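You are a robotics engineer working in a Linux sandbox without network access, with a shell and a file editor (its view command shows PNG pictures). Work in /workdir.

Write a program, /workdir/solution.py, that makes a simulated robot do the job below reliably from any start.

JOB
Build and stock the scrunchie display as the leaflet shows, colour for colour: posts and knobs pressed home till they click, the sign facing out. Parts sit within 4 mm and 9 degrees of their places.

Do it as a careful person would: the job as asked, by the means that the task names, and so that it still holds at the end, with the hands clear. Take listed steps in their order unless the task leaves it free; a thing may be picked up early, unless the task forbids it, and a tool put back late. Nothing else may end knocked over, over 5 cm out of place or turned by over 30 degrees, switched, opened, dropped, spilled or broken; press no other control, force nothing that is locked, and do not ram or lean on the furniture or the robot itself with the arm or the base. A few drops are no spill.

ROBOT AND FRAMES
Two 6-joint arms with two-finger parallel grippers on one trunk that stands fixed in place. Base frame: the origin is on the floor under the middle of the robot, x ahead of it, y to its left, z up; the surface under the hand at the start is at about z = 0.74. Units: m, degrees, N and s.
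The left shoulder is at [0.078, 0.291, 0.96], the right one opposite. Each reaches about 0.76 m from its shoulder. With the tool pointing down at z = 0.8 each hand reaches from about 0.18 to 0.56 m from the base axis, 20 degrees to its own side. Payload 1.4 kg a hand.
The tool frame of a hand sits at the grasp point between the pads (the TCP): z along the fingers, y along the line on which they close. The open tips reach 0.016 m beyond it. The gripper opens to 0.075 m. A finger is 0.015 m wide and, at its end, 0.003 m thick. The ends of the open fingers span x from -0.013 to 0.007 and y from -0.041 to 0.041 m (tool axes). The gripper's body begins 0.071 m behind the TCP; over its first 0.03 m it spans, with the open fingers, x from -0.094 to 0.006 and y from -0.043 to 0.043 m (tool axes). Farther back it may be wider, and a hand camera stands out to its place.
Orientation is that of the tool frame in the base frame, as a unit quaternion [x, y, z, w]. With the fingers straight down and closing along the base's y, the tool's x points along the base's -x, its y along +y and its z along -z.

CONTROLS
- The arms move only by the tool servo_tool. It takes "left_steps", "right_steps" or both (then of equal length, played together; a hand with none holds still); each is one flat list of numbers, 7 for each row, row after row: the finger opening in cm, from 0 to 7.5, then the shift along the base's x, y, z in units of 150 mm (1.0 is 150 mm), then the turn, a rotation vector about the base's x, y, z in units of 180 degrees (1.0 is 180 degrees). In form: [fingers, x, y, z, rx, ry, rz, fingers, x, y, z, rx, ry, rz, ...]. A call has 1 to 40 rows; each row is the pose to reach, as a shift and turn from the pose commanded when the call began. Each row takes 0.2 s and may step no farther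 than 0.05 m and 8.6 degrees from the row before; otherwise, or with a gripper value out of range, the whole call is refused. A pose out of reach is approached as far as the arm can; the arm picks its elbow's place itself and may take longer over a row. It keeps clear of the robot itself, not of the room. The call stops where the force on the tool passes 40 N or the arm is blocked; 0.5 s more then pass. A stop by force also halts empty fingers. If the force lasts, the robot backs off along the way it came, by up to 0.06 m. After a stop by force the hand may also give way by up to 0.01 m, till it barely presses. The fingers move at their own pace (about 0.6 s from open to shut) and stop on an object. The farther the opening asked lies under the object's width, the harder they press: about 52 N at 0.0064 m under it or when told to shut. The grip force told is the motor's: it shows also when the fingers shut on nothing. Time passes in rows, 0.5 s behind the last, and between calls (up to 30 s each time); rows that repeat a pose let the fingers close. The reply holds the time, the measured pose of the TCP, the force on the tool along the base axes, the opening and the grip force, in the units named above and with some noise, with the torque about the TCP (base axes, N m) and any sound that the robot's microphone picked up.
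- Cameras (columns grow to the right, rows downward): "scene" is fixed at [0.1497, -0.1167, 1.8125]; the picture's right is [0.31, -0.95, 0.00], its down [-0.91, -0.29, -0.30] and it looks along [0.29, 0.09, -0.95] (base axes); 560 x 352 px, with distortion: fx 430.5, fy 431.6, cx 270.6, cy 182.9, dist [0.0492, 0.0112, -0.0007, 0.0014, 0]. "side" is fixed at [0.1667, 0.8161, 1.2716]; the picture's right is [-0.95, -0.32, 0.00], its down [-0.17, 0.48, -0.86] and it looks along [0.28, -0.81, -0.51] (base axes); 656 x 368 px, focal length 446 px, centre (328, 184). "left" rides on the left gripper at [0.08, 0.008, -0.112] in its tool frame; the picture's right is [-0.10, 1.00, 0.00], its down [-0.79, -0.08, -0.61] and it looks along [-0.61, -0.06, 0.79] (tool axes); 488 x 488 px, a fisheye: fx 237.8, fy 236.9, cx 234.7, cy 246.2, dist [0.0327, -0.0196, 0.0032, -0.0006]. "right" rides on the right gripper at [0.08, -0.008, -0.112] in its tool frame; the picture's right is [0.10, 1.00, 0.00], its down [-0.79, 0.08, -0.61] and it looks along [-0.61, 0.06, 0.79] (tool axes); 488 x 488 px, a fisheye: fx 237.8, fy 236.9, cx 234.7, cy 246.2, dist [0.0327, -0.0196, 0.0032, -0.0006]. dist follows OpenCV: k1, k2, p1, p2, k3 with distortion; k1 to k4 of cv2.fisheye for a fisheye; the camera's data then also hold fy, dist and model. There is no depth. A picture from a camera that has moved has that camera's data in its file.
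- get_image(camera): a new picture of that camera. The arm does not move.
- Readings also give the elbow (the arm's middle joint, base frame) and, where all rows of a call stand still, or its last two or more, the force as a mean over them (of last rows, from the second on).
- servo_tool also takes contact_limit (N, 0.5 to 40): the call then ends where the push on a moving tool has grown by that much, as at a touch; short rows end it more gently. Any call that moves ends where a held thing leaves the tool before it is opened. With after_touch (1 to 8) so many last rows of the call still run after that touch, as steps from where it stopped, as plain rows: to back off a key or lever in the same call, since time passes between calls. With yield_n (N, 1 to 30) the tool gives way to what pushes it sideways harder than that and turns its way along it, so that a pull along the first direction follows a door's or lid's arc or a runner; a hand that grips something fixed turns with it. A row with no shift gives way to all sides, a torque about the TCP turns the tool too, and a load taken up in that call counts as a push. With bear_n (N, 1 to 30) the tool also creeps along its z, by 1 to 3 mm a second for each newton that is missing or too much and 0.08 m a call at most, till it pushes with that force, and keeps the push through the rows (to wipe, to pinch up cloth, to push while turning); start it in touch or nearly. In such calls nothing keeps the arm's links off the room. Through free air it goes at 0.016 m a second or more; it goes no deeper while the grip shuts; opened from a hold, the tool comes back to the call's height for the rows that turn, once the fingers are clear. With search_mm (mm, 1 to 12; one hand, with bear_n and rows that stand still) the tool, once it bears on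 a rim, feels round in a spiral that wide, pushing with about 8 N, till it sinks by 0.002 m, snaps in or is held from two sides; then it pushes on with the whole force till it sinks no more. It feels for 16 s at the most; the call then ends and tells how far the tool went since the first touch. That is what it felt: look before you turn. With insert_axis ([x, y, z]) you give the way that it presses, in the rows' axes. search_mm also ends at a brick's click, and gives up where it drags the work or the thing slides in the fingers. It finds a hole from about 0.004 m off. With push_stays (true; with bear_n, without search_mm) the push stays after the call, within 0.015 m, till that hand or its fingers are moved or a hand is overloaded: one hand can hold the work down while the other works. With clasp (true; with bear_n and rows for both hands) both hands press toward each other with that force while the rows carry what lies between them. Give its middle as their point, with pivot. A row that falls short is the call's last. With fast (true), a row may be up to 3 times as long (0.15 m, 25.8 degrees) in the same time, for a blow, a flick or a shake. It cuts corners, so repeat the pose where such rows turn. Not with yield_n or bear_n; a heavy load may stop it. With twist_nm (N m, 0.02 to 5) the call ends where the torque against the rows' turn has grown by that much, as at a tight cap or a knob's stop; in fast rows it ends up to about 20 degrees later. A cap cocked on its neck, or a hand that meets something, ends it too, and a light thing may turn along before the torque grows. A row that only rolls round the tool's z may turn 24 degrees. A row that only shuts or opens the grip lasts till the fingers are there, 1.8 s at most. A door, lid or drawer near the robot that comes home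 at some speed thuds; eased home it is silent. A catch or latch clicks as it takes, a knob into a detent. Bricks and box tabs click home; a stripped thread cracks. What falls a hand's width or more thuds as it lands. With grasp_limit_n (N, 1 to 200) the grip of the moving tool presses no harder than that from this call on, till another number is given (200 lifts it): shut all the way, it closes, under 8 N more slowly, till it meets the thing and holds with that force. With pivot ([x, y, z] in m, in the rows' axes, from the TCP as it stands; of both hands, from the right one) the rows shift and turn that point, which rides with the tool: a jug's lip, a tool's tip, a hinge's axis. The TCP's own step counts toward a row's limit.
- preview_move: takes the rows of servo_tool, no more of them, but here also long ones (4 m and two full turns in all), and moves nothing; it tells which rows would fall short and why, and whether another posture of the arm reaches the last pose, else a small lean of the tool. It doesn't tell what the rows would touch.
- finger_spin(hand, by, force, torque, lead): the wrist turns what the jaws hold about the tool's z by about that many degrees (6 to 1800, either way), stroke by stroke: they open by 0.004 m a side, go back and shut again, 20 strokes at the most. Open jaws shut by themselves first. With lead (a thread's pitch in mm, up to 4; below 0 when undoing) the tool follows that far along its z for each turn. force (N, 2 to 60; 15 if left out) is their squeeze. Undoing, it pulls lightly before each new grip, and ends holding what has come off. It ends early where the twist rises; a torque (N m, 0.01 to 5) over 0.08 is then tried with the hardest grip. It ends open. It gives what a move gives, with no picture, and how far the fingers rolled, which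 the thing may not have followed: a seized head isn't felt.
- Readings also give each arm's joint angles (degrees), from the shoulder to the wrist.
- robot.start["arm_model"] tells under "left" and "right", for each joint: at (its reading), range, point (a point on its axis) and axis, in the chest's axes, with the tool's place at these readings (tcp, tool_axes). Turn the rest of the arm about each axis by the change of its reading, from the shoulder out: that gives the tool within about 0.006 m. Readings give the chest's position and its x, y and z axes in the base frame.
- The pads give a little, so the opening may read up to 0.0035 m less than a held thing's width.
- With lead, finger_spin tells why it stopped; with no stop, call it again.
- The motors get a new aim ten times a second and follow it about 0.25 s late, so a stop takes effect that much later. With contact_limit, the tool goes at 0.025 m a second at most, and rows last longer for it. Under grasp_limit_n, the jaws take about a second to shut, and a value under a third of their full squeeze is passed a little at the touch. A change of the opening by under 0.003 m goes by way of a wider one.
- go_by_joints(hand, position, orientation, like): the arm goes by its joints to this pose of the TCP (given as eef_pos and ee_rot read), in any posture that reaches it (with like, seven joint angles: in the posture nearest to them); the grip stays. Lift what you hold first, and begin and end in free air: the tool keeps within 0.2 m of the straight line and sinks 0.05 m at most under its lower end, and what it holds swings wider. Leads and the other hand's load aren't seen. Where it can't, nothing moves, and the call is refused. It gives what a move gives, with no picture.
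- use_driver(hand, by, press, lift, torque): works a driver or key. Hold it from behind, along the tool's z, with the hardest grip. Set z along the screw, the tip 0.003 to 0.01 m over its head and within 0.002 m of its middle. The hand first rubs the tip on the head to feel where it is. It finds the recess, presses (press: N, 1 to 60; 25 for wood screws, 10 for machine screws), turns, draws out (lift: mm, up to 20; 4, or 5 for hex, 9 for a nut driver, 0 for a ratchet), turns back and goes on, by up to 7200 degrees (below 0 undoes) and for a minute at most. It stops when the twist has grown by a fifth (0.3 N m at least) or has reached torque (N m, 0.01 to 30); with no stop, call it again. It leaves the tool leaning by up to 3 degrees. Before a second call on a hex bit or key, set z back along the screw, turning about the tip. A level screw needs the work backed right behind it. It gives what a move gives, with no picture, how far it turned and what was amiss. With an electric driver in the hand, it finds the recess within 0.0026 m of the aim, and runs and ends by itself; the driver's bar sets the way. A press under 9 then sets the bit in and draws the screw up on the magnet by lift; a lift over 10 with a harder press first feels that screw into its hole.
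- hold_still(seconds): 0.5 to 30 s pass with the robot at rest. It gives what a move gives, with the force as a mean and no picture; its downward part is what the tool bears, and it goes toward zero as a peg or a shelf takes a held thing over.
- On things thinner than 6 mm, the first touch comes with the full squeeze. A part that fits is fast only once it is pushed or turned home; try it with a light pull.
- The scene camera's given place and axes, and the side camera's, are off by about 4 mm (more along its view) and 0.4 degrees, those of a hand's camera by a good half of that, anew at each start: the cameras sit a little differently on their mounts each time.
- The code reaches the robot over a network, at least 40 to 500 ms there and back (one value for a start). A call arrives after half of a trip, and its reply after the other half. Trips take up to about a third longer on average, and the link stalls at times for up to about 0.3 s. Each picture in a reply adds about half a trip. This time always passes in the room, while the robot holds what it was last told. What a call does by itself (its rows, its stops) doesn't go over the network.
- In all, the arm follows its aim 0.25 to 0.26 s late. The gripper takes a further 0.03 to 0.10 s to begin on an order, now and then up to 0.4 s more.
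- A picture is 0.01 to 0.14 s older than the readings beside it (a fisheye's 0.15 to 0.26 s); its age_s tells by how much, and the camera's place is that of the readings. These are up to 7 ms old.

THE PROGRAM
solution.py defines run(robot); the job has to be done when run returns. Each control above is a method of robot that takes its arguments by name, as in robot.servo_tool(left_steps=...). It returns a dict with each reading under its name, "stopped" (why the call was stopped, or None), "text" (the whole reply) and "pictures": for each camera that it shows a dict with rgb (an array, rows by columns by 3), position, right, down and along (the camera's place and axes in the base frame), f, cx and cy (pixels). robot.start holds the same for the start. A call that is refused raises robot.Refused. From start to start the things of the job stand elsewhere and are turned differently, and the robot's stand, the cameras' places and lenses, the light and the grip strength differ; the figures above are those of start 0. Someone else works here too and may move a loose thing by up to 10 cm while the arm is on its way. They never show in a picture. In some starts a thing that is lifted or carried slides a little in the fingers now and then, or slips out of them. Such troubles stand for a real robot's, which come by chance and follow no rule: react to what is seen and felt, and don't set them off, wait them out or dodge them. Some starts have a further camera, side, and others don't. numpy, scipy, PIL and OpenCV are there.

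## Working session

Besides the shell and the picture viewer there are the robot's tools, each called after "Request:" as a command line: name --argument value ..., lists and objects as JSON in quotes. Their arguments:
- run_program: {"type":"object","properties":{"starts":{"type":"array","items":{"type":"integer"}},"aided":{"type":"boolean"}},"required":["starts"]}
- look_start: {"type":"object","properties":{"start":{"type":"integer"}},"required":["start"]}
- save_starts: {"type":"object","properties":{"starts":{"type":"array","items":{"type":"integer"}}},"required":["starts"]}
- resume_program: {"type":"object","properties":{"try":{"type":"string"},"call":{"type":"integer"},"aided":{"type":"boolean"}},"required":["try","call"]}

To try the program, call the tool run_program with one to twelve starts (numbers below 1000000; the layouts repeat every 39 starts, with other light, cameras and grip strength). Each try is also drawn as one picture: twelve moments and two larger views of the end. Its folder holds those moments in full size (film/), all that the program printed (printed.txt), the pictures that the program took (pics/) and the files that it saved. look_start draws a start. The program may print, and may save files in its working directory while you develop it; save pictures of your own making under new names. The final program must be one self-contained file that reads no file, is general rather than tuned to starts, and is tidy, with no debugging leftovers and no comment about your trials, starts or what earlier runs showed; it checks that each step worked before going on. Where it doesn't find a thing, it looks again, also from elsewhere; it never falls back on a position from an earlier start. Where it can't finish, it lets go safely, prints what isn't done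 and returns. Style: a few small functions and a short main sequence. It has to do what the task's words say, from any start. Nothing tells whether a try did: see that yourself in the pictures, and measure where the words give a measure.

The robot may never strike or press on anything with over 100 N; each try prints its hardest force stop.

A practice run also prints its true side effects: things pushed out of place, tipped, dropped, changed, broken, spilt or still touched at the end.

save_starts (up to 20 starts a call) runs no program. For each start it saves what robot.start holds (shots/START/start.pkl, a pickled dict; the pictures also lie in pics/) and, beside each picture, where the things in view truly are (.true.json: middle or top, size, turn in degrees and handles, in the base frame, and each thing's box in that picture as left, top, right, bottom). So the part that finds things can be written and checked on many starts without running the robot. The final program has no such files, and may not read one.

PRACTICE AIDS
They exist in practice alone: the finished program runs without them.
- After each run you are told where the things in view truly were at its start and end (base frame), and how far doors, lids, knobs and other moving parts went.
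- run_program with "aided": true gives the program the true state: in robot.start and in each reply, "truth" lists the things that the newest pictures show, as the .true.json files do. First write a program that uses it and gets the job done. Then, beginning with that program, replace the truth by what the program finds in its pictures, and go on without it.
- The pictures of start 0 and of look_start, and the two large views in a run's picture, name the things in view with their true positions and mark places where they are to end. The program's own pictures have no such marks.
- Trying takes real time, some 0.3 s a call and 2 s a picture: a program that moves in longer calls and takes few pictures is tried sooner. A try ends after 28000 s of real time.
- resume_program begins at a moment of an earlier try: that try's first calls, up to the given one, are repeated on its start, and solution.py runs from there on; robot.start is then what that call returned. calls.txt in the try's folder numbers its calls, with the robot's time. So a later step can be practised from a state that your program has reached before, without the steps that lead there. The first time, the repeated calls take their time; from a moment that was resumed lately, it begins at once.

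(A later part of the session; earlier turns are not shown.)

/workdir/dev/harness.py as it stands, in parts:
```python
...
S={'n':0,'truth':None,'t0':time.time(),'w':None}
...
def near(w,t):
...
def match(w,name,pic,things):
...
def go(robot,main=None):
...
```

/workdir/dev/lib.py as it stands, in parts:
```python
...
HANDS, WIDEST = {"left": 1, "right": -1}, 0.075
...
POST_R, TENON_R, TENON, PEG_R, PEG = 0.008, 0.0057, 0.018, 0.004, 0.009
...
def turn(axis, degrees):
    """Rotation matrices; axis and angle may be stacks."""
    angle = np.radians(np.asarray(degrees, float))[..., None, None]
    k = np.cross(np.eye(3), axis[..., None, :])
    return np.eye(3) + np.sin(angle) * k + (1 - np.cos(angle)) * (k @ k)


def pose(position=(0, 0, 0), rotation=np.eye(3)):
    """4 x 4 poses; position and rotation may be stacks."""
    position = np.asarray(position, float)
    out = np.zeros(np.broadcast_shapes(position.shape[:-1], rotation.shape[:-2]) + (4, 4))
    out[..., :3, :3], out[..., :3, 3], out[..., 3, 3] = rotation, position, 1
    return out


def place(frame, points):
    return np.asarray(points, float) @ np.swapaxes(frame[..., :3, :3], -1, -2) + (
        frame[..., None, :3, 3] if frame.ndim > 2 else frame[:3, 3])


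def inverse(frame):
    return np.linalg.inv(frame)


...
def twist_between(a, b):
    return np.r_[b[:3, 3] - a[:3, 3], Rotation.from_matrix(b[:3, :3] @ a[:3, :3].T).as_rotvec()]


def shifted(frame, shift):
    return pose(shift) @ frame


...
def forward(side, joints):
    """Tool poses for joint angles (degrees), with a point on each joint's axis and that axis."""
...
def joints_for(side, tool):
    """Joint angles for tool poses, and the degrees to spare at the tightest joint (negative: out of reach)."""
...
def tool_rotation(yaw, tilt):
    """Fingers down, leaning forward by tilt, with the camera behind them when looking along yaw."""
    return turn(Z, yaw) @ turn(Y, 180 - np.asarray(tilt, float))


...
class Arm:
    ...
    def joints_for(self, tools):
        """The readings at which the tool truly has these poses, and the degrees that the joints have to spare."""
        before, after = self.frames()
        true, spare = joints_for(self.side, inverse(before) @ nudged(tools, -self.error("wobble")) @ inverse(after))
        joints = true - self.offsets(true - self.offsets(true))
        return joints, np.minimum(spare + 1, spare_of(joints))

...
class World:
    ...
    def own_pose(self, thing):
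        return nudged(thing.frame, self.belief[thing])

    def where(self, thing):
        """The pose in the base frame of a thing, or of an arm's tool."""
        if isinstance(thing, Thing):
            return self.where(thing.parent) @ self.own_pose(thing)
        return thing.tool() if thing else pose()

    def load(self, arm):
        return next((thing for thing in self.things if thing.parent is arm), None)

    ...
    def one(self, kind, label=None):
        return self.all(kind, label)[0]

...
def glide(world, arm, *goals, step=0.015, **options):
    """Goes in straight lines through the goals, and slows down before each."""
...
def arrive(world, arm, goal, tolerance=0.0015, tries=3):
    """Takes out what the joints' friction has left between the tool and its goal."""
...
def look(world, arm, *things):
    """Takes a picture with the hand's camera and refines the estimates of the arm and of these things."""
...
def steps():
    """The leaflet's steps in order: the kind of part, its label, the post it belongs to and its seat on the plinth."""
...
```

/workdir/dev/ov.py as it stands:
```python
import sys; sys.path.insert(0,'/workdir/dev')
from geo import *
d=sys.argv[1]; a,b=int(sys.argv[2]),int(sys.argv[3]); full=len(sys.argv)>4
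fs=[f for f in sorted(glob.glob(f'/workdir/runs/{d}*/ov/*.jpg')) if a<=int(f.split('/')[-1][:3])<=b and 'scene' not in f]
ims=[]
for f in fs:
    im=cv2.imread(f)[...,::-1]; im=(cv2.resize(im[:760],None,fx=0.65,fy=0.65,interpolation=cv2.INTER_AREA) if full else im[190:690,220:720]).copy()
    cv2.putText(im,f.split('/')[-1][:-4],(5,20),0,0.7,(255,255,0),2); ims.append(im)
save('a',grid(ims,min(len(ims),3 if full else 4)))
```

```bash
cd /workdir; head -78 runs/011_start6/trace.txt | cut -c1-210
```

```text
  4     scene  mat 0.83/0.8  pli 0.80/1.0 
  4 sightings ['gold 1.65 0.198,-0.158', 'gold 1.63 0.228,0.216', 'green 1.38 0.364,-0.192', 'green 1.27 0.186,0.044', 'green 1.08 0.492,-0.306', 'pink 1.02 0.330,0.222', 'pink 0.95 0.370,0.360', 'knob 0.86 0.2
  7     left [-4.5  1.7  2.7][1.3 1.  1.6] mat 0.57/0.7  pli 0.80/0.5  rac 0.81/0.6 
 10     left [ 0.6  0.9 -1.5][ 0.4 -0.1  0.1] mat 0.42/0.6  pli 0.85/0.9  rac 0.79/0.6 
 13     left [-2.  -0.6  0.3][ 0.3  0.1 -0.2] mat 0.79/0.2  pli 0.77/1.0  rac 0.74/1.0 
 16     left [-0.8  0.  -0.1][-0.   0.2 -0. ] mat 0.84/0.3  pli 0.84/1.0  rac 0.74/1.0 
 16 tell_posts [[16.0, 21.0, 21.0], [20.0, 11.0, 6.0], [12.0, 18.0, 21.0]]
 21     right [-4.4 -3.9  4.6][-1.  -0.7 -1.2] mat 0.49/0.7  pli 0.83/0.7  rac 0.78/0.3 
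 24     right [-1.8  0.2 -5.3][-0.3 -0.3 -0.1] mat 0.43/0.6  pli 0.85/0.9  rac 0.74/0.9 
 27     right [-2.   0.7 -1.4][ 0.2 -0.3  0.3] mat 0.86/0.2  pli 0.85/1.0  rac 0.73/0.5 
 30     right [0.7 0.1 0.8][-0. -0.  0.] mat 0.80/0.3  pli 0.85/0.9  rac 0.75/1.0 
 30 tell_posts [[16.0, 23.0, 21.0], [20.0, 13.0, 14.0], [12.0, 21.0, 24.0]]
 32 plan_move post short at [0.464 0.016 0.772] cost 1.5 left tilt 35 direct
 36     left [ 0.4  0.6 -0.3][ 0.  -0.1  0.1] mat 0.72/0.2  pli 0.79/0.7  rac 0.82/0.6 
 36     left  pos 0.79/0.6 [-0.1 -0.8  0.3][ 0.2 -0.1  0. ] err [-3.3 -4.9  0.3] tilt 0/0
 39     left [ 0.1  1.5 -0.7][ 0.2 -0.1  0.1] mat 0.71/0.2  pli 0.78/0.7  rac 0.82/0.6 
 39     left  pos 0.71/0.6 [ 0.  -0.1  0.2][0. 0. 0.] err [-3.2 -4.8  0.5] tilt 0/0
 44   servo left {'grasp_limit_n': 200} stopped None heard None w 0.014 F [-1.6, 0.8, 0.9] []
 47     left [-0.1 -0.1 -0.8][0.1 0.1 0. ] mat 0.56/0.3  pli 0.78/0.7  rac 0.75/0.6 
 47     left  pos 0.80/0.4 [-0.3  0.9  0.4][ 1.2 -0.  -0. ] err [-3.9 -5.4  1.5] tilt 0/2
 50     left [-1.2 -0.4 -0.7][-0.1 -0.  -0.1] mat 0.74/0.3  pli 0.82/1.0  rac 0.79/0.6 
 50     left  pos 0.76/0.6 [ 0.   0.1 -0.2][-0.1  0.3  0. ] err [-2.9 -4.7 -0. ] tilt 2/0
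 53     left [-0.1  0.1 -0.9][ 0.1 -0.   0.1] mat 0.72/0.3  pli 0.80/0.9  rac 0.83/0.6 
 53     left  pos 0.79/0.6 [ 0.  -0.  -0.1][-0.2 -0.1  0. ] err [-3.2 -5.2 -0.4] tilt 1/0
 56   servo left {'bear_n': 20, 'search_mm': 4} stopped stopped in row 3 (left hand): it sank and bears again, or is held from two sides; the commanded pose is now the measured one heard snap w 0.0138 F [0.5, -
 60     left [-0.3  0.4 -0.5][ 0.  -0.   0.1] mat 0.66/0.3  pli 0.80/1.0  rac 0.84/0.7 
 60     left  pos 0.83/1.0 [-0.3 -0.3  0.4][-0.1  0.5 -0. ] err [-4.2 -4.   0.4] tilt 0/0
 60 plan_move post tall at [ 0.464 -0.043  0.772] cost 0.5 left tilt 35 direct
 63     left [ 0.4  1.1 -0.4][0.2 0.2 0. ] mat 0.44/0.2  pli 0.86/0.3  rac 0.83/0.7 
 63     left  pos 0.84/1.0 [ 0.1 -0.1  0.2][0.2 0.2 0. ] err [-3.1 -3.5 -0.3] tilt 0/0
 66     left [ 1.3  1.1 -0.7][0.  0.1 0.1] mat 0.49/0.2  pli 0.84/0.3  rac 0.82/0.7 
 66     left  pos 0.84/1.0 [-0.2  0.   0.2][ 0.   0.1 -0. ] err [-3.2 -3.5 -0.1] tilt 0/0
 70   servo left {'grasp_limit_n': 200} stopped None heard None w 0.014 F [0.8, 0.8, 0.6] []
 73     left [ 0.1  0.6 -0.3][ 0.1 -0.  -0. ] mat 0.76/0.2  pli 0.85/0.3  rac 0.85/0.7 
 73     left  pos 0.82/0.7 [0.3 0.2 0.8][0.4 0.  0. ] err [-3.5 -3.3  0.2] tilt 0/1
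 76     left [-0.2 -0.2  0.4][-0.  -0.   0.1] mat 0.81/0.3  pli 0.80/0.8  rac 0.85/0.9 
 76     left  pos 0.70/0.7 [ 0.1  0.  -0.1][ 0.6  0.3 -0. ] err [-3.7 -4.8  0. ] tilt 1/1
 79     left [-0.6 -0.6  0.2][ 0.  0. -0.] mat 0.79/0.3  pli 0.78/0.8  rac 0.85/0.9 
 79     left  pos 0.74/0.7 [ 0.   0.  -0.1][0.3 0.3 0. ] err [-3.1 -4.4  0.3] tilt 1/1
 82   servo left {'bear_n': 20, 'search_mm': 4} stopped None heard None w 0.014 F [-2.2, 2.1, 7.8] [[0.0016, -0.0004, -0.0013]]
 86     left [-0.1  0.9 -0.1][-0.  -0.1  0.1] mat 0.82/0.3  pli 0.80/0.9  rac 0.84/0.9 
 86     left  pos 0.22/1.0 [ 0.4  0.6 -2.3][-0.5  0.4  0. ] 
 86 plan_move post medium at [0.464 0.077 0.772] cost 0.5 left tilt 35 direct
 89     left [ 0.9 -0.5 -0.7][-0.1  0.1 -0. ] mat 0.70/0.2  pli 0.86/0.3  rac 0.84/0.9 
 89     left  pos 0.77/1.0 [-0.1 -0.2  0. ][-0.2  0.2  0. ] err [-3.3 -3.2 -0.2] tilt 0/0
 92     left [ 0.6 -0.7 -0.2][-0.2  0.1 -0.1] mat 0.74/0.2  pli 0.85/0.3  rac 0.84/0.9 
 92     left  pos 0.81/1.0 [-0.1 -0.2 -0.1][-0.1 -0.  -0. ] err [-3.4 -3.4 -0.3] tilt 0/0
 97   servo left {'grasp_limit_n': 200} stopped None heard None w 0.0143 F [0.4, -0.5, 0.5] []
100     left [ 0.8 -0.  -0.7][-0.2  0.1  0. ] mat 0.52/0.3  pli 0.86/0.3  rac 0.85/0.9 
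100     left  pos 0.77/0.7 [-0.5 -0.1  1.5][0.2 1.6 0. ] err [-3.5 -3.3  0.7] tilt 1/2
103     left [-1.1  0.  -0.3][ 0.   0.2 -0. ] mat 0.70/0.3  pli 0.81/0.5  rac 0.87/0.5 
103     left  pos 0.71/0.7 [-0.3  0.2  0.1][ 0.6  0.3 -0. ] err [-4.1 -3.4  1.1] tilt 1/2
106     left [-1.1 -0.4 -0.1][ 0.   0.1 -0.1] mat 0.72/0.3  pli 0.81/0.5  rac 0.87/0.5 
106     left  pos 0.73/0.7 [-0.1  0.1  0.1][ 0.1 -0.1 -0. ] err [-3.6 -3.2  1.6] tilt 2/1
111   servo left {'bear_n': 20, 'search_mm': 4} stopped None heard None w 0.0143 F [-0.3, 1.1, 8.6] [[0.0012, -0.0016, -0.0024]]
115     left [-0.7 -0.2 -0.3][0.1 0.  0.1] mat 0.78/0.2  pli 0.80/0.7  rac 0.86/0.7 
115     left  pos 0.36/0.8 [ 1.   0.1 -0.4][ 0.2 -0.2  0. ] err [  5.1 -29.7  19.4] tilt 90/0
115 plan_move ring pink at [0.37  0.36  0.755] cost 4.0 left tilt 15 direct
119     left [-0.2 -1.5 -0.3][-0.2 -0.   0.1] mat 0.85/0.2  pli 0.00/0.0  rac 0.00/0.0 
119 sightings ['pink 1.13 0.368,0.358']
119     left  rin 0.84/1.0 [-0.7 -0.2  0.1][0. 0. 0.] err [-3.7 -3.2 -0.9] tilt 16/16
122     left [-0.   0.5  0.3][ 0.  -0.   0.1] mat 0.85/0.2  pli 0.00/0.0  rac 0.00/0.0 
122     left  rin 0.84/1.0 [-0.  -0.3  0.3][0. 0. 0.] err [-3.7 -3.5 -0.6] tilt 16/16
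130   servo left {'grasp_limit_n': 8} stopped None heard None w 0.0521 F [0.2, 0.2, 0.3] []
133     left [-0.  -0.5 -0.1][-0.   0.  -0.1] mat 0.84/0.2  pli 0.00/0.0  rac 0.00/0.0 
133     left  rin 0.80/0.8 [0.  0.9 0. ][-1. -0.  0.] err [-3.9 -3.3 -0.3] tilt 17/19
137     left [-0.6  0.4 -0.2][0.1 0.  0.1] mat 0.63/0.2  pli 0.82/0.5  rac 0.86/0.9 
137     left  rin 0.79/0.8 [-0.  -0.1 -0. ][-0.1 -0.1  0. ] err [-4.9 -1.6  0.5] tilt 1/2 pos 0.86/0.5 [ 0.4 -0.3 -0.5][ 0.2  0.1 -0. ] err [-3.5 -3.9  0. ] tilt 0/1
140     left [-1.1 -0.3 -0.2][ 0.1  0.  -0.1] mat 0.54/0.2  pli 0.80/0.5  rac 0.86/0.9 
140     left  rin 0.78/0.8 [-0.1 -0.   0.1][-0.1 -0.  -0. ] err [-4.4 -1.6  0.7] tilt 1/2 pos 0.86/0.4 [-0.  0. -0.][ 0. -0. -0.] err [-3.5 -3.9  0. ] tilt 0/1
149     left [-0.2  0.3 -0. ][ 0.1 -0.   0. ] mat 0.66/0.1  pli 0.81/0.6  rac 0.86/0.8 
149     left  rin 0.82/0.9 [-0.5  0.2 -1.2][0.  0.1 0. ] err [-4.3 -4.1 -1.5] tilt 0/0
149 plan_move ring green at [0.186 0.044 0.762] cost 6.0 left tilt 30 direct
150 PRINT setback: the left arm stopped on its way: None
155 sightings ['gold 1.68 0.198,-0.160', 'gold 1.65 0.230,0.216', 'green 1.33 0.366,-0.194', 'green 1.22 0.188,0.042', 'green 1.08 0.492,-0.308', 'pink 1.02 0.330,0.220', 'knob 0.86 0.226,-0.020', 'knob 0.79 0.
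155 plan_move ring green at [ 0.492 -0.306  0.762] cost 6.7 right tilt 30 direct
158     right [ 0.4  1.7 -3.1][ 0.2  0.6 -0.2] mat 0.54/0.2  pli 0.00/0.0  rac 0.86/0.1 
158 sightings ['green 1.46 0.498,-0.308']
```

```bash
cd /workdir; sed -n '55,57p;81,83p;110,112p;149,152p' runs/011_start6/calls.txt; grep -h "bear_n" runs/011_start6/trace.txt runs/011_start22/trace.txt | sed 's/stopped in row . (.* hand): //; s/; the commanded pose is now the measured one//' | cut -c1-260; cd dev; python ov.py 011_start6 76 112
```

```text
55 102.8 s servo_tool
56 106.8 s servo_tool
57 108.0 s servo_tool
81 138.0 s servo_tool
82 155.9 s servo_tool
83 157.2 s servo_tool
110 193.8 s servo_tool
111 211.9 s servo_tool
112 213.2 s servo_tool
149 274.9 s get_image
150 279.4 s servo_tool
151 280.5 s servo_tool
152 281.6 s servo_tool
 56   servo left {'bear_n': 20, 'search_mm': 4} stopped it sank and bears again, or is held from two sides heard snap w 0.0138 F [0.5, -0.7, -1.3] [[0.0005, 0.0, -0.0007]]
 82   servo left {'bear_n': 20, 'search_mm': 4} stopped None heard None w 0.014 F [-2.2, 2.1, 7.8] [[0.0016, -0.0004, -0.0013]]
111   servo left {'bear_n': 20, 'search_mm': 4} stopped None heard None w 0.0143 F [-0.3, 1.1, 8.6] [[0.0012, -0.0016, -0.0024]]
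485   servo left {'bear_n': 8, 'search_mm': 4} stopped it sank and bears again, or is held from two sides heard None w 0.0043 F [-0.6, -0.4, 0.1] [[-0.0002, -0.0028, -0.0104]]
 55   servo left {'bear_n': 20, 'search_mm': 4} stopped None heard None w 0.014 F [1.5, 0.8, 8.3] [[0.0034, -0.0008, -0.0034]]
 83   servo left {'bear_n': 20, 'search_mm': 4} stopped None heard None w 0.0143 F [-2.3, 1.9, 10.5] [[0.0017, 0.0007, -0.0022]]
115   servo left {'bear_n': 20, 'search_mm': 4} stopped None heard None w 0.014 F [-1.9, 0.6, 6.1] [[0.0177, -0.0152, -0.0117]]
403   servo right {'bear_n': 20, 'search_mm': 4} stopped None heard None w 0.0254 F [-1.0, -0.3, 5.6] []
432   servo right {'bear_n': 20, 'search_mm': 4} stopped None heard None w 0.0257 F [0.4, 0.1, 1.7] []
464   servo right {'bear_n': 20, 'search_mm': 4} stopped None heard None w 0.0254 F [1.8, 0.7, 10.7] [[0.0005, 0.0004, -0.0001]]
492   servo right {'bear_n': 8, 'search_mm': 4} stopped None heard None w 0.0043 F [-2.1, -1.8, 9.5] [[0.0, 0.0002, -0.0007]]
```

View /workdir/tmp/a.png

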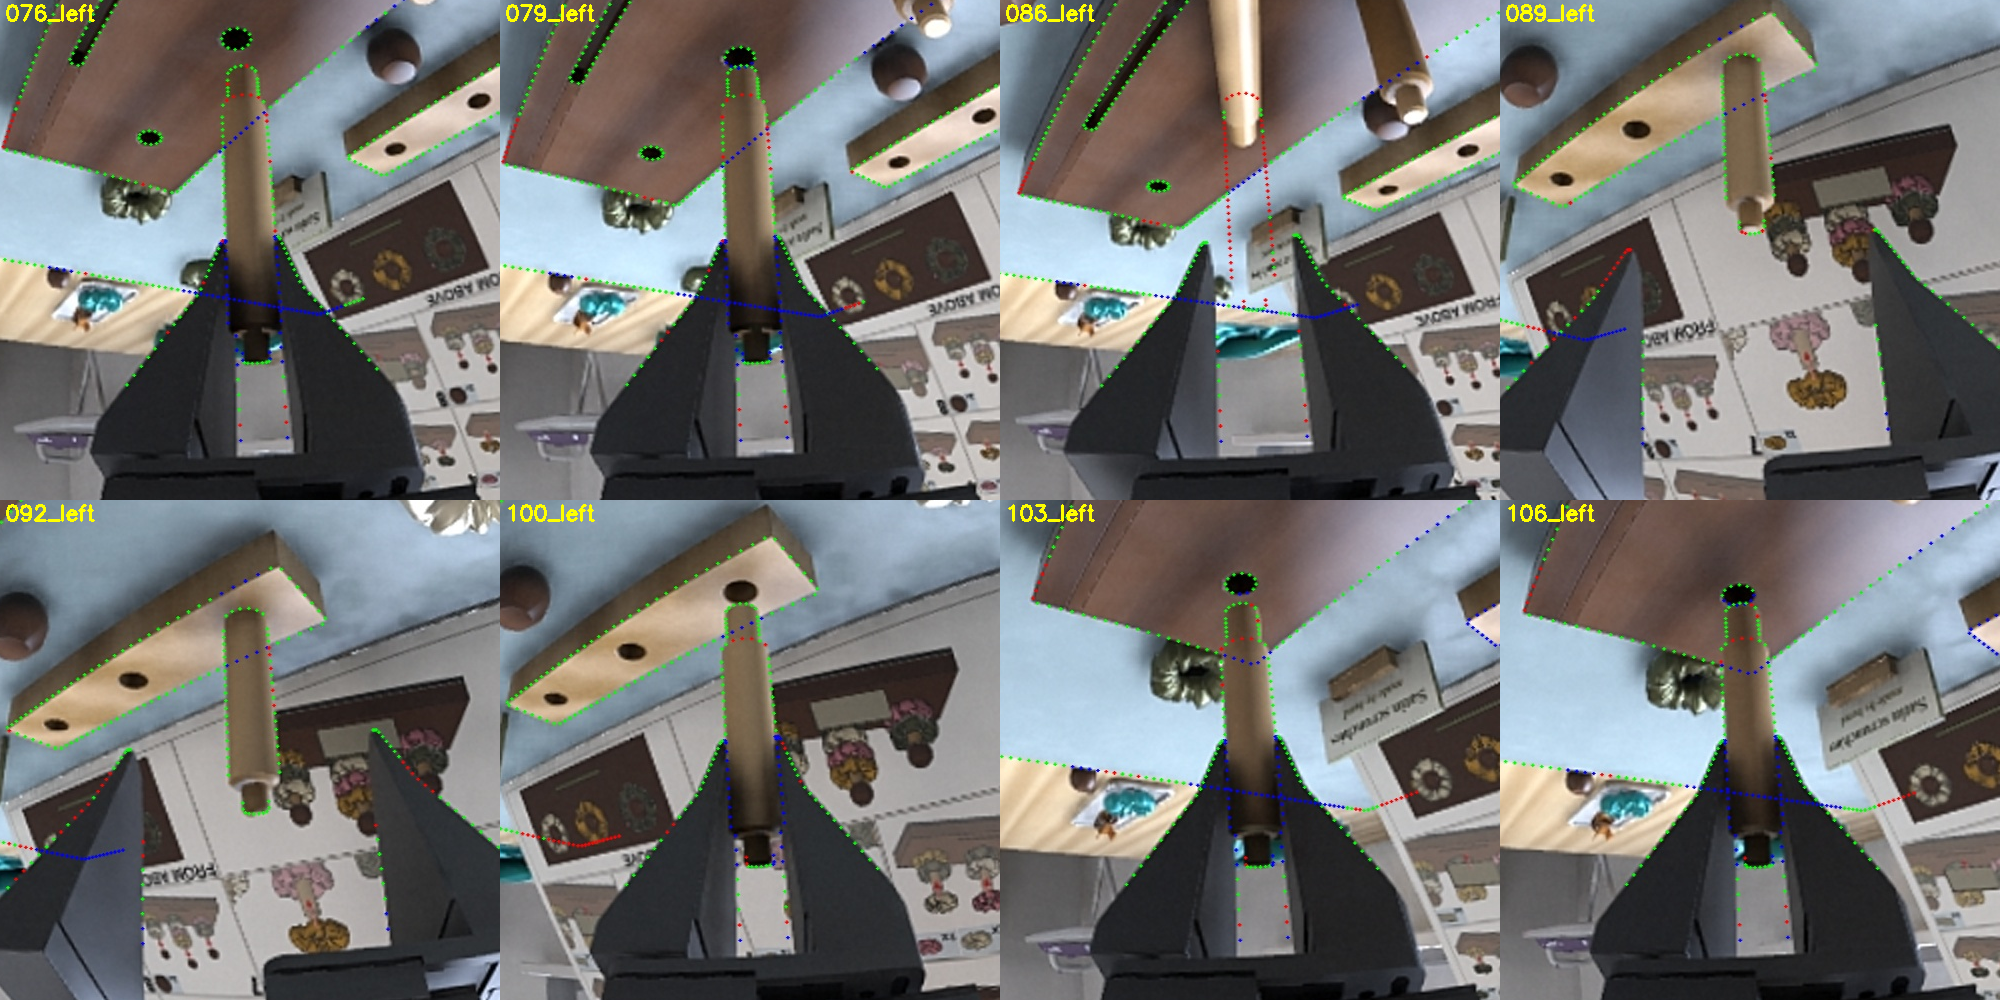

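```bash
cd /workdir; cat >> dev/harness.py <<'E'
def restore(robot,run,call):
    import glob
    w,name,pic,S['truth']=pickle.load(open(glob.glob(f'/workdir/runs/{run}/snap/{call:03d}_*.pkl')[0],'rb')); w.robot=robot; S['n']=call
    if name in HANDS: w.match(name,pic,[None,w.one('mat'),w.one('plinth'),w.one('rack')])
    return w,name,pic
E
cat > solution.py <<'E'
import sys; sys.path.insert(0,'/workdir/dev')
import harness
from harness import *
def main(robot):
    w,name,pic=restore(robot,'011_start6',79); arm=w.arms[name]; post=w.load(arm); pl=w.one('plinth'); w.match(name,pic,[post])
    seat=list(steps())[1][3]; R=pose(rotation=turn(Z,np.degrees(np.arctan2(*(inverse(w.where(pl))@w.where(post))[[1,0],0]))))
    aim=lambda h,d=0*Z:shifted(w.where(pl)@seat@R@inverse(w.own_pose(post)),h*Z+d)
    tip=lambda:np.round(1000*(place(w.where(post),-TENON*Z)-(w.where(pl)@seat)[:3,3]),1)
    for d in ([0,0],[1,0],[-1,0],[0,1],[0,-1],[2,0],[-2,0],[0,2],[0,-2],[0,0]):
        d=np.r_[d,0]/1000
        glide(w,arm,aim(TENON+0.005,d),step=0.005); arrive(w,arm,aim(TENON+0.002,d),0.0005); a=tip()
        o=glide(w,arm,aim(TENON-0.006,d),step=0.002); b=tip(); look(w,arm,post)
        print(d[:2]*1000,'above',a,'down',b,'seen',tip(),'F',o['left_ft_force'],o['stopped'],near(w,post),w.own_pose(post)[:3,2].round(3))
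    glide(w,arm,aim(0.06))
    for p,y,t in (([0.186,0.044,0.82],-100,30),([0.186,0.044,0.82],-60,0),([0.2,0.0,0.82],-90,15)):
        T=pose(p,tool_rotation(y,t)); j,sp=arm.joints_for(T); st=twist_between(arm.command,forward(1,j)[0])
        print(j.round(),sp.round(),robot.preview_move(left_steps=[0,*st[:3]/0.15,*st[3:]/np.pi])['text'][:400])
def run(robot): harness.go(robot,main)
E
```

```text
(no output)
```

Request:
resume_program --try "011_start6" --call 79 --aided true

```text
start 6: the program ran to its end; ended at 231 s after 74 calls; force stops 0; side effects: stand post tall is still touched; picture: runs/012_start6/film.png
truly, at the start (base frame, m): display plinth middle [0.322, -0.02, 0.766], turned -90.0 degrees; pink sample scrunchie middle [0.373, 0.363, 0.756], turned 164.0 degrees; green sample scrunchie middle [0.368, -0.189, 0.762], turned -178.0 degrees; green sample scrunchie middle [0.191, 0.046, 0.762], turned -170.0 degrees; cream sample scrunchie middle [0.231, -0.361, 0.762], turned -179.0 degrees; pink sample scrunchie middle [0.335, 0.223, 0.762], turned 67.0 degrees; gold sample scrunchie middle [0.202, -0.156, 0.762], turned -89.0 degrees; gold sample scrunchie middle [0.234, 0.217, 0.762], turned 7.0 degrees; green sample scrunchie middle [0.495, -0.303, 0.762], turned -40.0 degrees; cream sample scrunchie middle [0.45, 0.174, 0.762], turned 2.0 degrees; name sign middle [0.467, -0.145, 0.778], turned -90.0 degrees; short post middle [0.467, 0.02, 0.79], turned -90.0 degrees; post knob middle [0.367, -0.407, 0.752], turned -15.0 degrees; tall post middle [0.467, -0.04, 0.81], turned -90.0 degrees; post knob middle [0.414, 0.005, 0.764], turned -178.0 degrees; medium post middle [0.467, 0.08, 0.8], turned -90.0 degrees
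truly, at the end (base frame, m): display plinth middle [0.322, -0.02, 0.766], turned -90.0 degrees; pink sample scrunchie middle [0.373, 0.363, 0.756], turned 164.0 degrees; green sample scrunchie middle [0.368, -0.189, 0.762], turned -178.0 degrees; green sample scrunchie middle [0.191, 0.046, 0.762], turned -170.0 degrees; cream sample scrunchie middle [0.231, -0.361, 0.762], turned -179.0 degrees; pink sample scrunchie middle [0.335, 0.223, 0.762], turned 67.0 degrees; gold sample scrunchie middle [0.202, -0.156, 0.762], turned -89.0 degrees; gold sample scrunchie middle [0.234, 0.217, 0.762], turned 7.0 degrees; green sample scrunchie middle [0.495, -0.303, 0.762], turned -40.0 degrees; cream sample scrunchie middle [0.45, 0.174, 0.762], turned 2.0 degrees; name sign middle [0.467, -0.145, 0.778], turned -90.0 degrees; short post middle [0.338, 0.06, 0.798], turned -52.0 degrees; post knob middle [0.367, -0.407, 0.752], turned -15.0 degrees; tall post middle [0.337, -0.019, 0.876], turned -98.0 degrees; post knob middle [0.414, 0.005, 0.764], turned -178.0 degrees; medium post middle [0.467, 0.08, 0.8], turned -90.0 degrees
[0. 0.] above [ 1.7 -2.6  5.6] down [ 1.5 -2.5 -0.6] seen [ 1.5 -3.2  0. ] F [-1.5, 0.9, 7.2] None err [-3.8 -4.2  0.5] tilt 3/1 [-0.596 -0.01  -0.803]
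[1. 0.] above [1.  0.5 0.5] down [-0.4  0.1 -9.4] seen [ -0.3   0.5 -10.4] F [-0.3, 0.0, 0.6] None err [-3.2 -4.   0.1] tilt 2/0 [-0.595 -0.01  -0.803]
[-1.  0.] above [-2.7  1.5 -0.1] down [-2.8  0.6 -0.7] seen [-2.2  0.3  0.2] F [-0.4, 1.1, 5.0] None err [-3.  -4.2 -0.3] tilt 2/0 [-0.598 -0.009 -0.802]
[0. 1.] above [-0.9  1.   2.2] down [-0.5  0.3 -7.4] seen [-0.3  0.7 -8.2] F [0.1, 0.2, 1.4] None err [-3.2 -4.7  0.3] tilt 2/0 [-0.598 -0.009 -0.802]
[ 0. -1.] above [-0.  -1.1  0.8] down [ 0.5 -1.4 -0.7] seen [ 0.1 -2.3 -0. ] F [-1.1, 1.6, 4.8] None err [-3.  -4.5  0.5] tilt 2/0 [-0.598 -0.009 -0.801]
[2. 0.] above [2.7 1.1 1.4] down [ 2.7 -0.3  0.1] seen [4.8 0.9 0.2] F [0.3, 1.0, 5.3] None err [-3.7 -4.4 -0.3] tilt 2/0 [-0.6   -0.009 -0.8  ]
[-2.  0.] above [-2.7  0.2  1.1] down [-2.1  0.6  0.2] seen [-2.6 -1.5  0.2] F [-1.6, 2.0, 5.3] None err [-3.  -4.6 -0.3] tilt 2/0 [-0.6   -0.009 -0.8  ]
[0. 2.] above [-1.6  1.9  1.6] down [-0.6  1.6  0.4] seen [0.3 2.1 0.3] F [-0.2, 0.0, 8.3] None err [-3.7 -4.  -0.2] tilt 2/0 [-0.602 -0.009 -0.799]
[ 0. -2.] above [ 0.2 -2.1  0.9] down [ 0.4 -3.2 -0.2] seen [ 1.  -3.8 -0. ] F [-0.8, 1.1, 6.6] None err [-3.5 -4.4  0.5] tilt 3/1 [-0.602 -0.009 -0.798]
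[0. 0.] above [-0.2  0.1  2.4] down [-0.3  0.5 -9.1] seen [-0.3  0.6 -9.7] F [0.3, -0.3, 0.7] None err [-3.5 -4.3 -0.2] tilt 2/0 [-0.602 -0.009 -0.799]
[ 58.   2. 143.  10.  69. -39.] 32.0 every row is in reach
[ 63.  22. 116.  40.  89.   2.] 46.0 left hand would fall short: row 1 (row 1: the arm would meet the robot's body; short by 0.006 m and 1.0 degrees; no clear posture reaches the last pose from here; it does with the tool turned by [-7.0, 13.0, 0.0] degrees about the base axes)
[ 65.  18. 120.  26.  83. -25.] 48.0 every row is in reach
calls 153 real 333
```

```bash
cd /workdir; ls; ls src dev; wc -l src/*.py; cat src/a_geom.py
```

```text
dev
pics
runs
shots
solution.py
src
start0
tmp
dev:
__pycache__
basic.py
build.py
dbg.py
edge0.py
geo.py
harness.py
kin.py
leaf.py
lib.py
ov.py
t1.py
t10.py
t11.py
t12.py
t13.py
t14.py
t2.py
t20.py
t21.py
t22.py
t23.py
t24.py
t25.py
t26.py
t27.py
t28.py
t29.py
t3.py
t30.py
t31.py
t32.py
t4.py
t5.py
t6.py
t7.py
t8.py
t9.py

src:
a_geom.py
b_vision.py
c_world.py
d1_plan.py
d2_find.py
e1_move.py
e2_watch.py
f_job.py
  161 src/a_geom.py
  181 src/b_vision.py
  261 src/c_world.py
  168 src/d1_plan.py
  138 src/d2_find.py
  104 src/e1_move.py
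  127 src/e2_watch.py
  149 src/f_job.py
 1289 total
from collections import namedtuple
from itertools import permutations, product

import cv2
import numpy as np
from scipy.ndimage import gaussian_filter1d
from scipy.spatial.transform import Rotation

HANDS, WIDEST = {"left": 1, "right": -1}, 0.075
X, Y, Z = np.eye(3)

# Measures of the parts (m). Every thing has its own frame, with z up when it stands as it should.
TABLE_Z, MAT_Z, PLINTH_Z = 0.740, 0.752, 0.780
MAT_HALF = np.array([0.29, 0.361, 0.006])
PLINTH_HALF = np.array([0.125, 0.055, 0.014])
HOLE_X = {"short": -0.08, "tall": 0.0, "medium": 0.08}
HOLE_Y, HOLE_R = 0.016, 0.006
SLOT_Y, SLOT_HALF = -0.0373, np.array([0.046, 0.003, 0.0])
RACK_HALF = np.array([0.085, 0.018, 0.01])
SIGN_HALF = np.array([0.045, 0.0025, 0.0225])
HOLDER_HALF, SIGN_SUNK = np.array([0.027, 0.012, 0.008]), 0.0105
POST_LENGTH = {"short": 0.072, "medium": 0.0915, "tall": 0.111}
POST_R, TENON_R, TENON, PEG_R, PEG = 0.008, 0.0057, 0.018, 0.004, 0.009
RING_R, RING_TUBE, RING_HALF = 0.0262, 0.009, 0.0097
KNOB_R, KNOB_HALF = 0.0135, 0.012
HALF_SIZES = {"mat": MAT_HALF, "plinth": PLINTH_HALF, "rack": RACK_HALF, "sign": SIGN_HALF, "holder": HOLDER_HALF,
              "ring": np.array([RING_R, RING_R, RING_HALF]), "knob": np.array([KNOB_R, KNOB_R, KNOB_HALF])}
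PARTS = ("post", "ring", "knob", "sign")


# ---------------------------------------------------------------- poses and cameras

def unit(v):
    return v / (np.linalg.norm(v, axis=-1, keepdims=True) + 1e-12)


def turn(axis, degrees):
    """Rotation matrices; axis and angle may be stacks."""
    angle = np.radians(np.asarray(degrees, float))[..., None, None]
    k = np.cross(np.eye(3), axis[..., None, :])
    return np.eye(3) + np.sin(angle) * k + (1 - np.cos(angle)) * (k @ k)


def pose(position=(0, 0, 0), rotation=np.eye(3)):
    """4 x 4 poses; position and rotation may be stacks."""
    position = np.asarray(position, float)
    out = np.zeros(np.broadcast_shapes(position.shape[:-1], rotation.shape[:-2]) + (4, 4))
    out[..., :3, :3], out[..., :3, 3], out[..., 3, 3] = rotation, position, 1
    return out


def place(frame, points):
    return np.asarray(points, float) @ np.swapaxes(frame[..., :3, :3], -1, -2) + (
        frame[..., None, :3, 3] if frame.ndim > 2 else frame[:3, 3])


def inverse(frame):
    return np.linalg.inv(frame)


def nudged(frame, twist):
    """The pose shifted by twist[:3] and turned about its own origin by twist[3:], in the outer axes."""
    spin = turn(unit(twist[..., 3:]), np.degrees(np.linalg.norm(twist[..., 3:], axis=-1)))
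    return pose(frame[..., :3, 3] + twist[..., :3], spin @ frame[..., :3, :3])


def twist_between(a, b):
    return np.r_[b[:3, 3] - a[:3, 3], Rotation.from_matrix(b[:3, :3] @ a[:3, :3].T).as_rotvec()]


def shifted(frame, shift):
    return pose(shift) @ frame


def camera_pose(picture):
    axes = np.array([picture["right"], picture["down"], picture["along"]], float).T
    return pose(picture["position"], Rotation.from_matrix(axes).as_matrix())


def project(picture, camera, points):
    """Pixels of points, for a picture taken from the pose camera."""
    x, y, z = np.moveaxis((points - camera[:3, 3]) @ camera[:3, :3], -1, 0)
    k = picture.get("dist", np.zeros(5))
    if picture.get("model") == "fisheye":
        r = np.hypot(x, y) + 1e-12
        angle = np.minimum(np.arctan2(r, z), 1.7)
        scale = angle * np.polyval([k[3], k[2], k[1], k[0], 1], angle ** 2) / r
        u, v = x * scale, y * scale
    else:
        x, y = x / np.maximum(z, 1e-3), y / np.maximum(z, 1e-3)
        r2 = np.minimum(x * x + y * y, 1.5)
        scale = np.polyval([k[4], k[1], k[0], 1], r2)
        u = x * scale + 2 * k[2] * x * y + k[3] * (r2 + 2 * x * x)
        v = y * scale + 2 * k[3] * x * y + k[2] * (r2 + 2 * y * y)
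    return np.stack([picture["f"] * u + picture["cx"], picture.get("fy", picture["f"]) * v + picture["cy"]], -1)


def sample(image, pixels, outside=0):
    pixels = np.clip(pixels, -9, 9999).astype(np.float32)
    return cv2.remap(image, pixels[..., 0], pixels[..., 1], cv2.INTER_LINEAR, borderValue=outside)


def cover(mask, pixels):
    cv2.fillConvexPoly(mask, cv2.convexHull(pixels.round().astype(np.int32)), 1)


# ---------------------------------------------------------------- the arms' kinematics

UPPER_ARM, FOREARM, ELBOW_BEND = 0.264, 0.2523, 13.76
WRIST_LINK, TCP_FROM_WRIST = 0.074, np.array([0.044, 0.0, 0.1663])
HAND_CENTRE = np.array([-0.035, 0.0, -0.1])
JOINT_LOW = np.array([-148, -88, ELBOW_BEND, -88, 2, -118])
JOINT_HIGH = np.array([173, 118, 175, 88, 178, 118])
FRICTION = np.array([0.13, 0.42, 0.38, 0.38, 0.24, 0.22])


def arm_base(side):
    return np.array([0.06, 0.3 * side, 0.96])


def forward(side, joints):
    """Tool poses for joint angles (degrees), with a point on each joint's axis and that axis."""
    chain = [(0 * X, -side * Z, 0), (0.02 * X, Y, 0), (UPPER_ARM * Z, Y, ELBOW_BEND), (FOREARM * Z, Y, -ELBOW_BEND),
             (WRIST_LINK * Z, -side * X, 90), (0 * X, -side * Z, 0)]
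    frame, points, axes = pose(arm_base(side)), [], []
    for k, (link, axis, zero) in enumerate(chain):
        frame = frame @ pose(link, turn(axis, joints[..., k] - zero))
        points.append(frame[..., :3, 3])
        axes.append(frame[..., :3, :3] @ axis)
    return frame @ pose(TCP_FROM_WRIST), np.stack(points, -2), np.stack(axes, -2)


def joints_for(side, tool):
    """Joint angles for tool poses, and the degrees to spare at the tightest joint (negative: out of reach)."""
    rotation = tool[..., :3, :3]
    wrist = tool[..., :3, 3] - rotation @ TCP_FROM_WRIST - arm_base(side)
    heading = np.degrees(np.arctan2(wrist[..., 1], wrist[..., 0]))
    local = turn(Z, -heading) @ rotation
    pitch = np.arctan2(local[..., 0, 2], local[..., 2, 2]) % (2 * np.pi)
    lean = np.degrees(np.arcsin(np.clip(-local[..., 1, 2], -1, 1)))
    roll = np.degrees(np.arctan2(local[..., 1, 0], local[..., 1, 1]))
    out = np.hypot(wrist[..., 0], wrist[..., 1]) - 0.02 - WRIST_LINK * np.sin(pitch)
    up = wrist[..., 2] - WRIST_LINK * np.cos(pitch)
    cosine = (out ** 2 + up ** 2 - UPPER_ARM ** 2 - FOREARM ** 2) / (2 * UPPER_ARM * FOREARM)
    bend = np.arccos(np.clip(cosine, -1, 1))
    shoulder = np.degrees(np.arctan2(out, up) - np.arctan2(FOREARM * np.sin(bend), UPPER_ARM + FOREARM * np.cos(bend)))
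    elbow = np.degrees(bend) + ELBOW_BEND
    joints = np.stack([-side * heading, shoulder, elbow, np.degrees(pitch) - shoulder - elbow,
                       90 - side * lean, -side * roll], -1)
    return joints, spare_of(joints) - 50 * np.maximum(cosine - 1, 0)


def spare_of(joints):
    """Degrees left to the nearest limit; a nearly straight elbow counts as one."""
    spare = np.minimum(joints - JOINT_LOW, JOINT_HIGH - joints)
    return np.minimum(spare.min(-1), (joints[..., 2] - ELBOW_BEND) / 2 - 5)


def tool_rotation(yaw, tilt):
    """Fingers down, leaning forward by tilt, with the camera behind them when looking along yaw."""
    return turn(Z, yaw) @ turn(Y, 180 - np.asarray(tilt, float))
```

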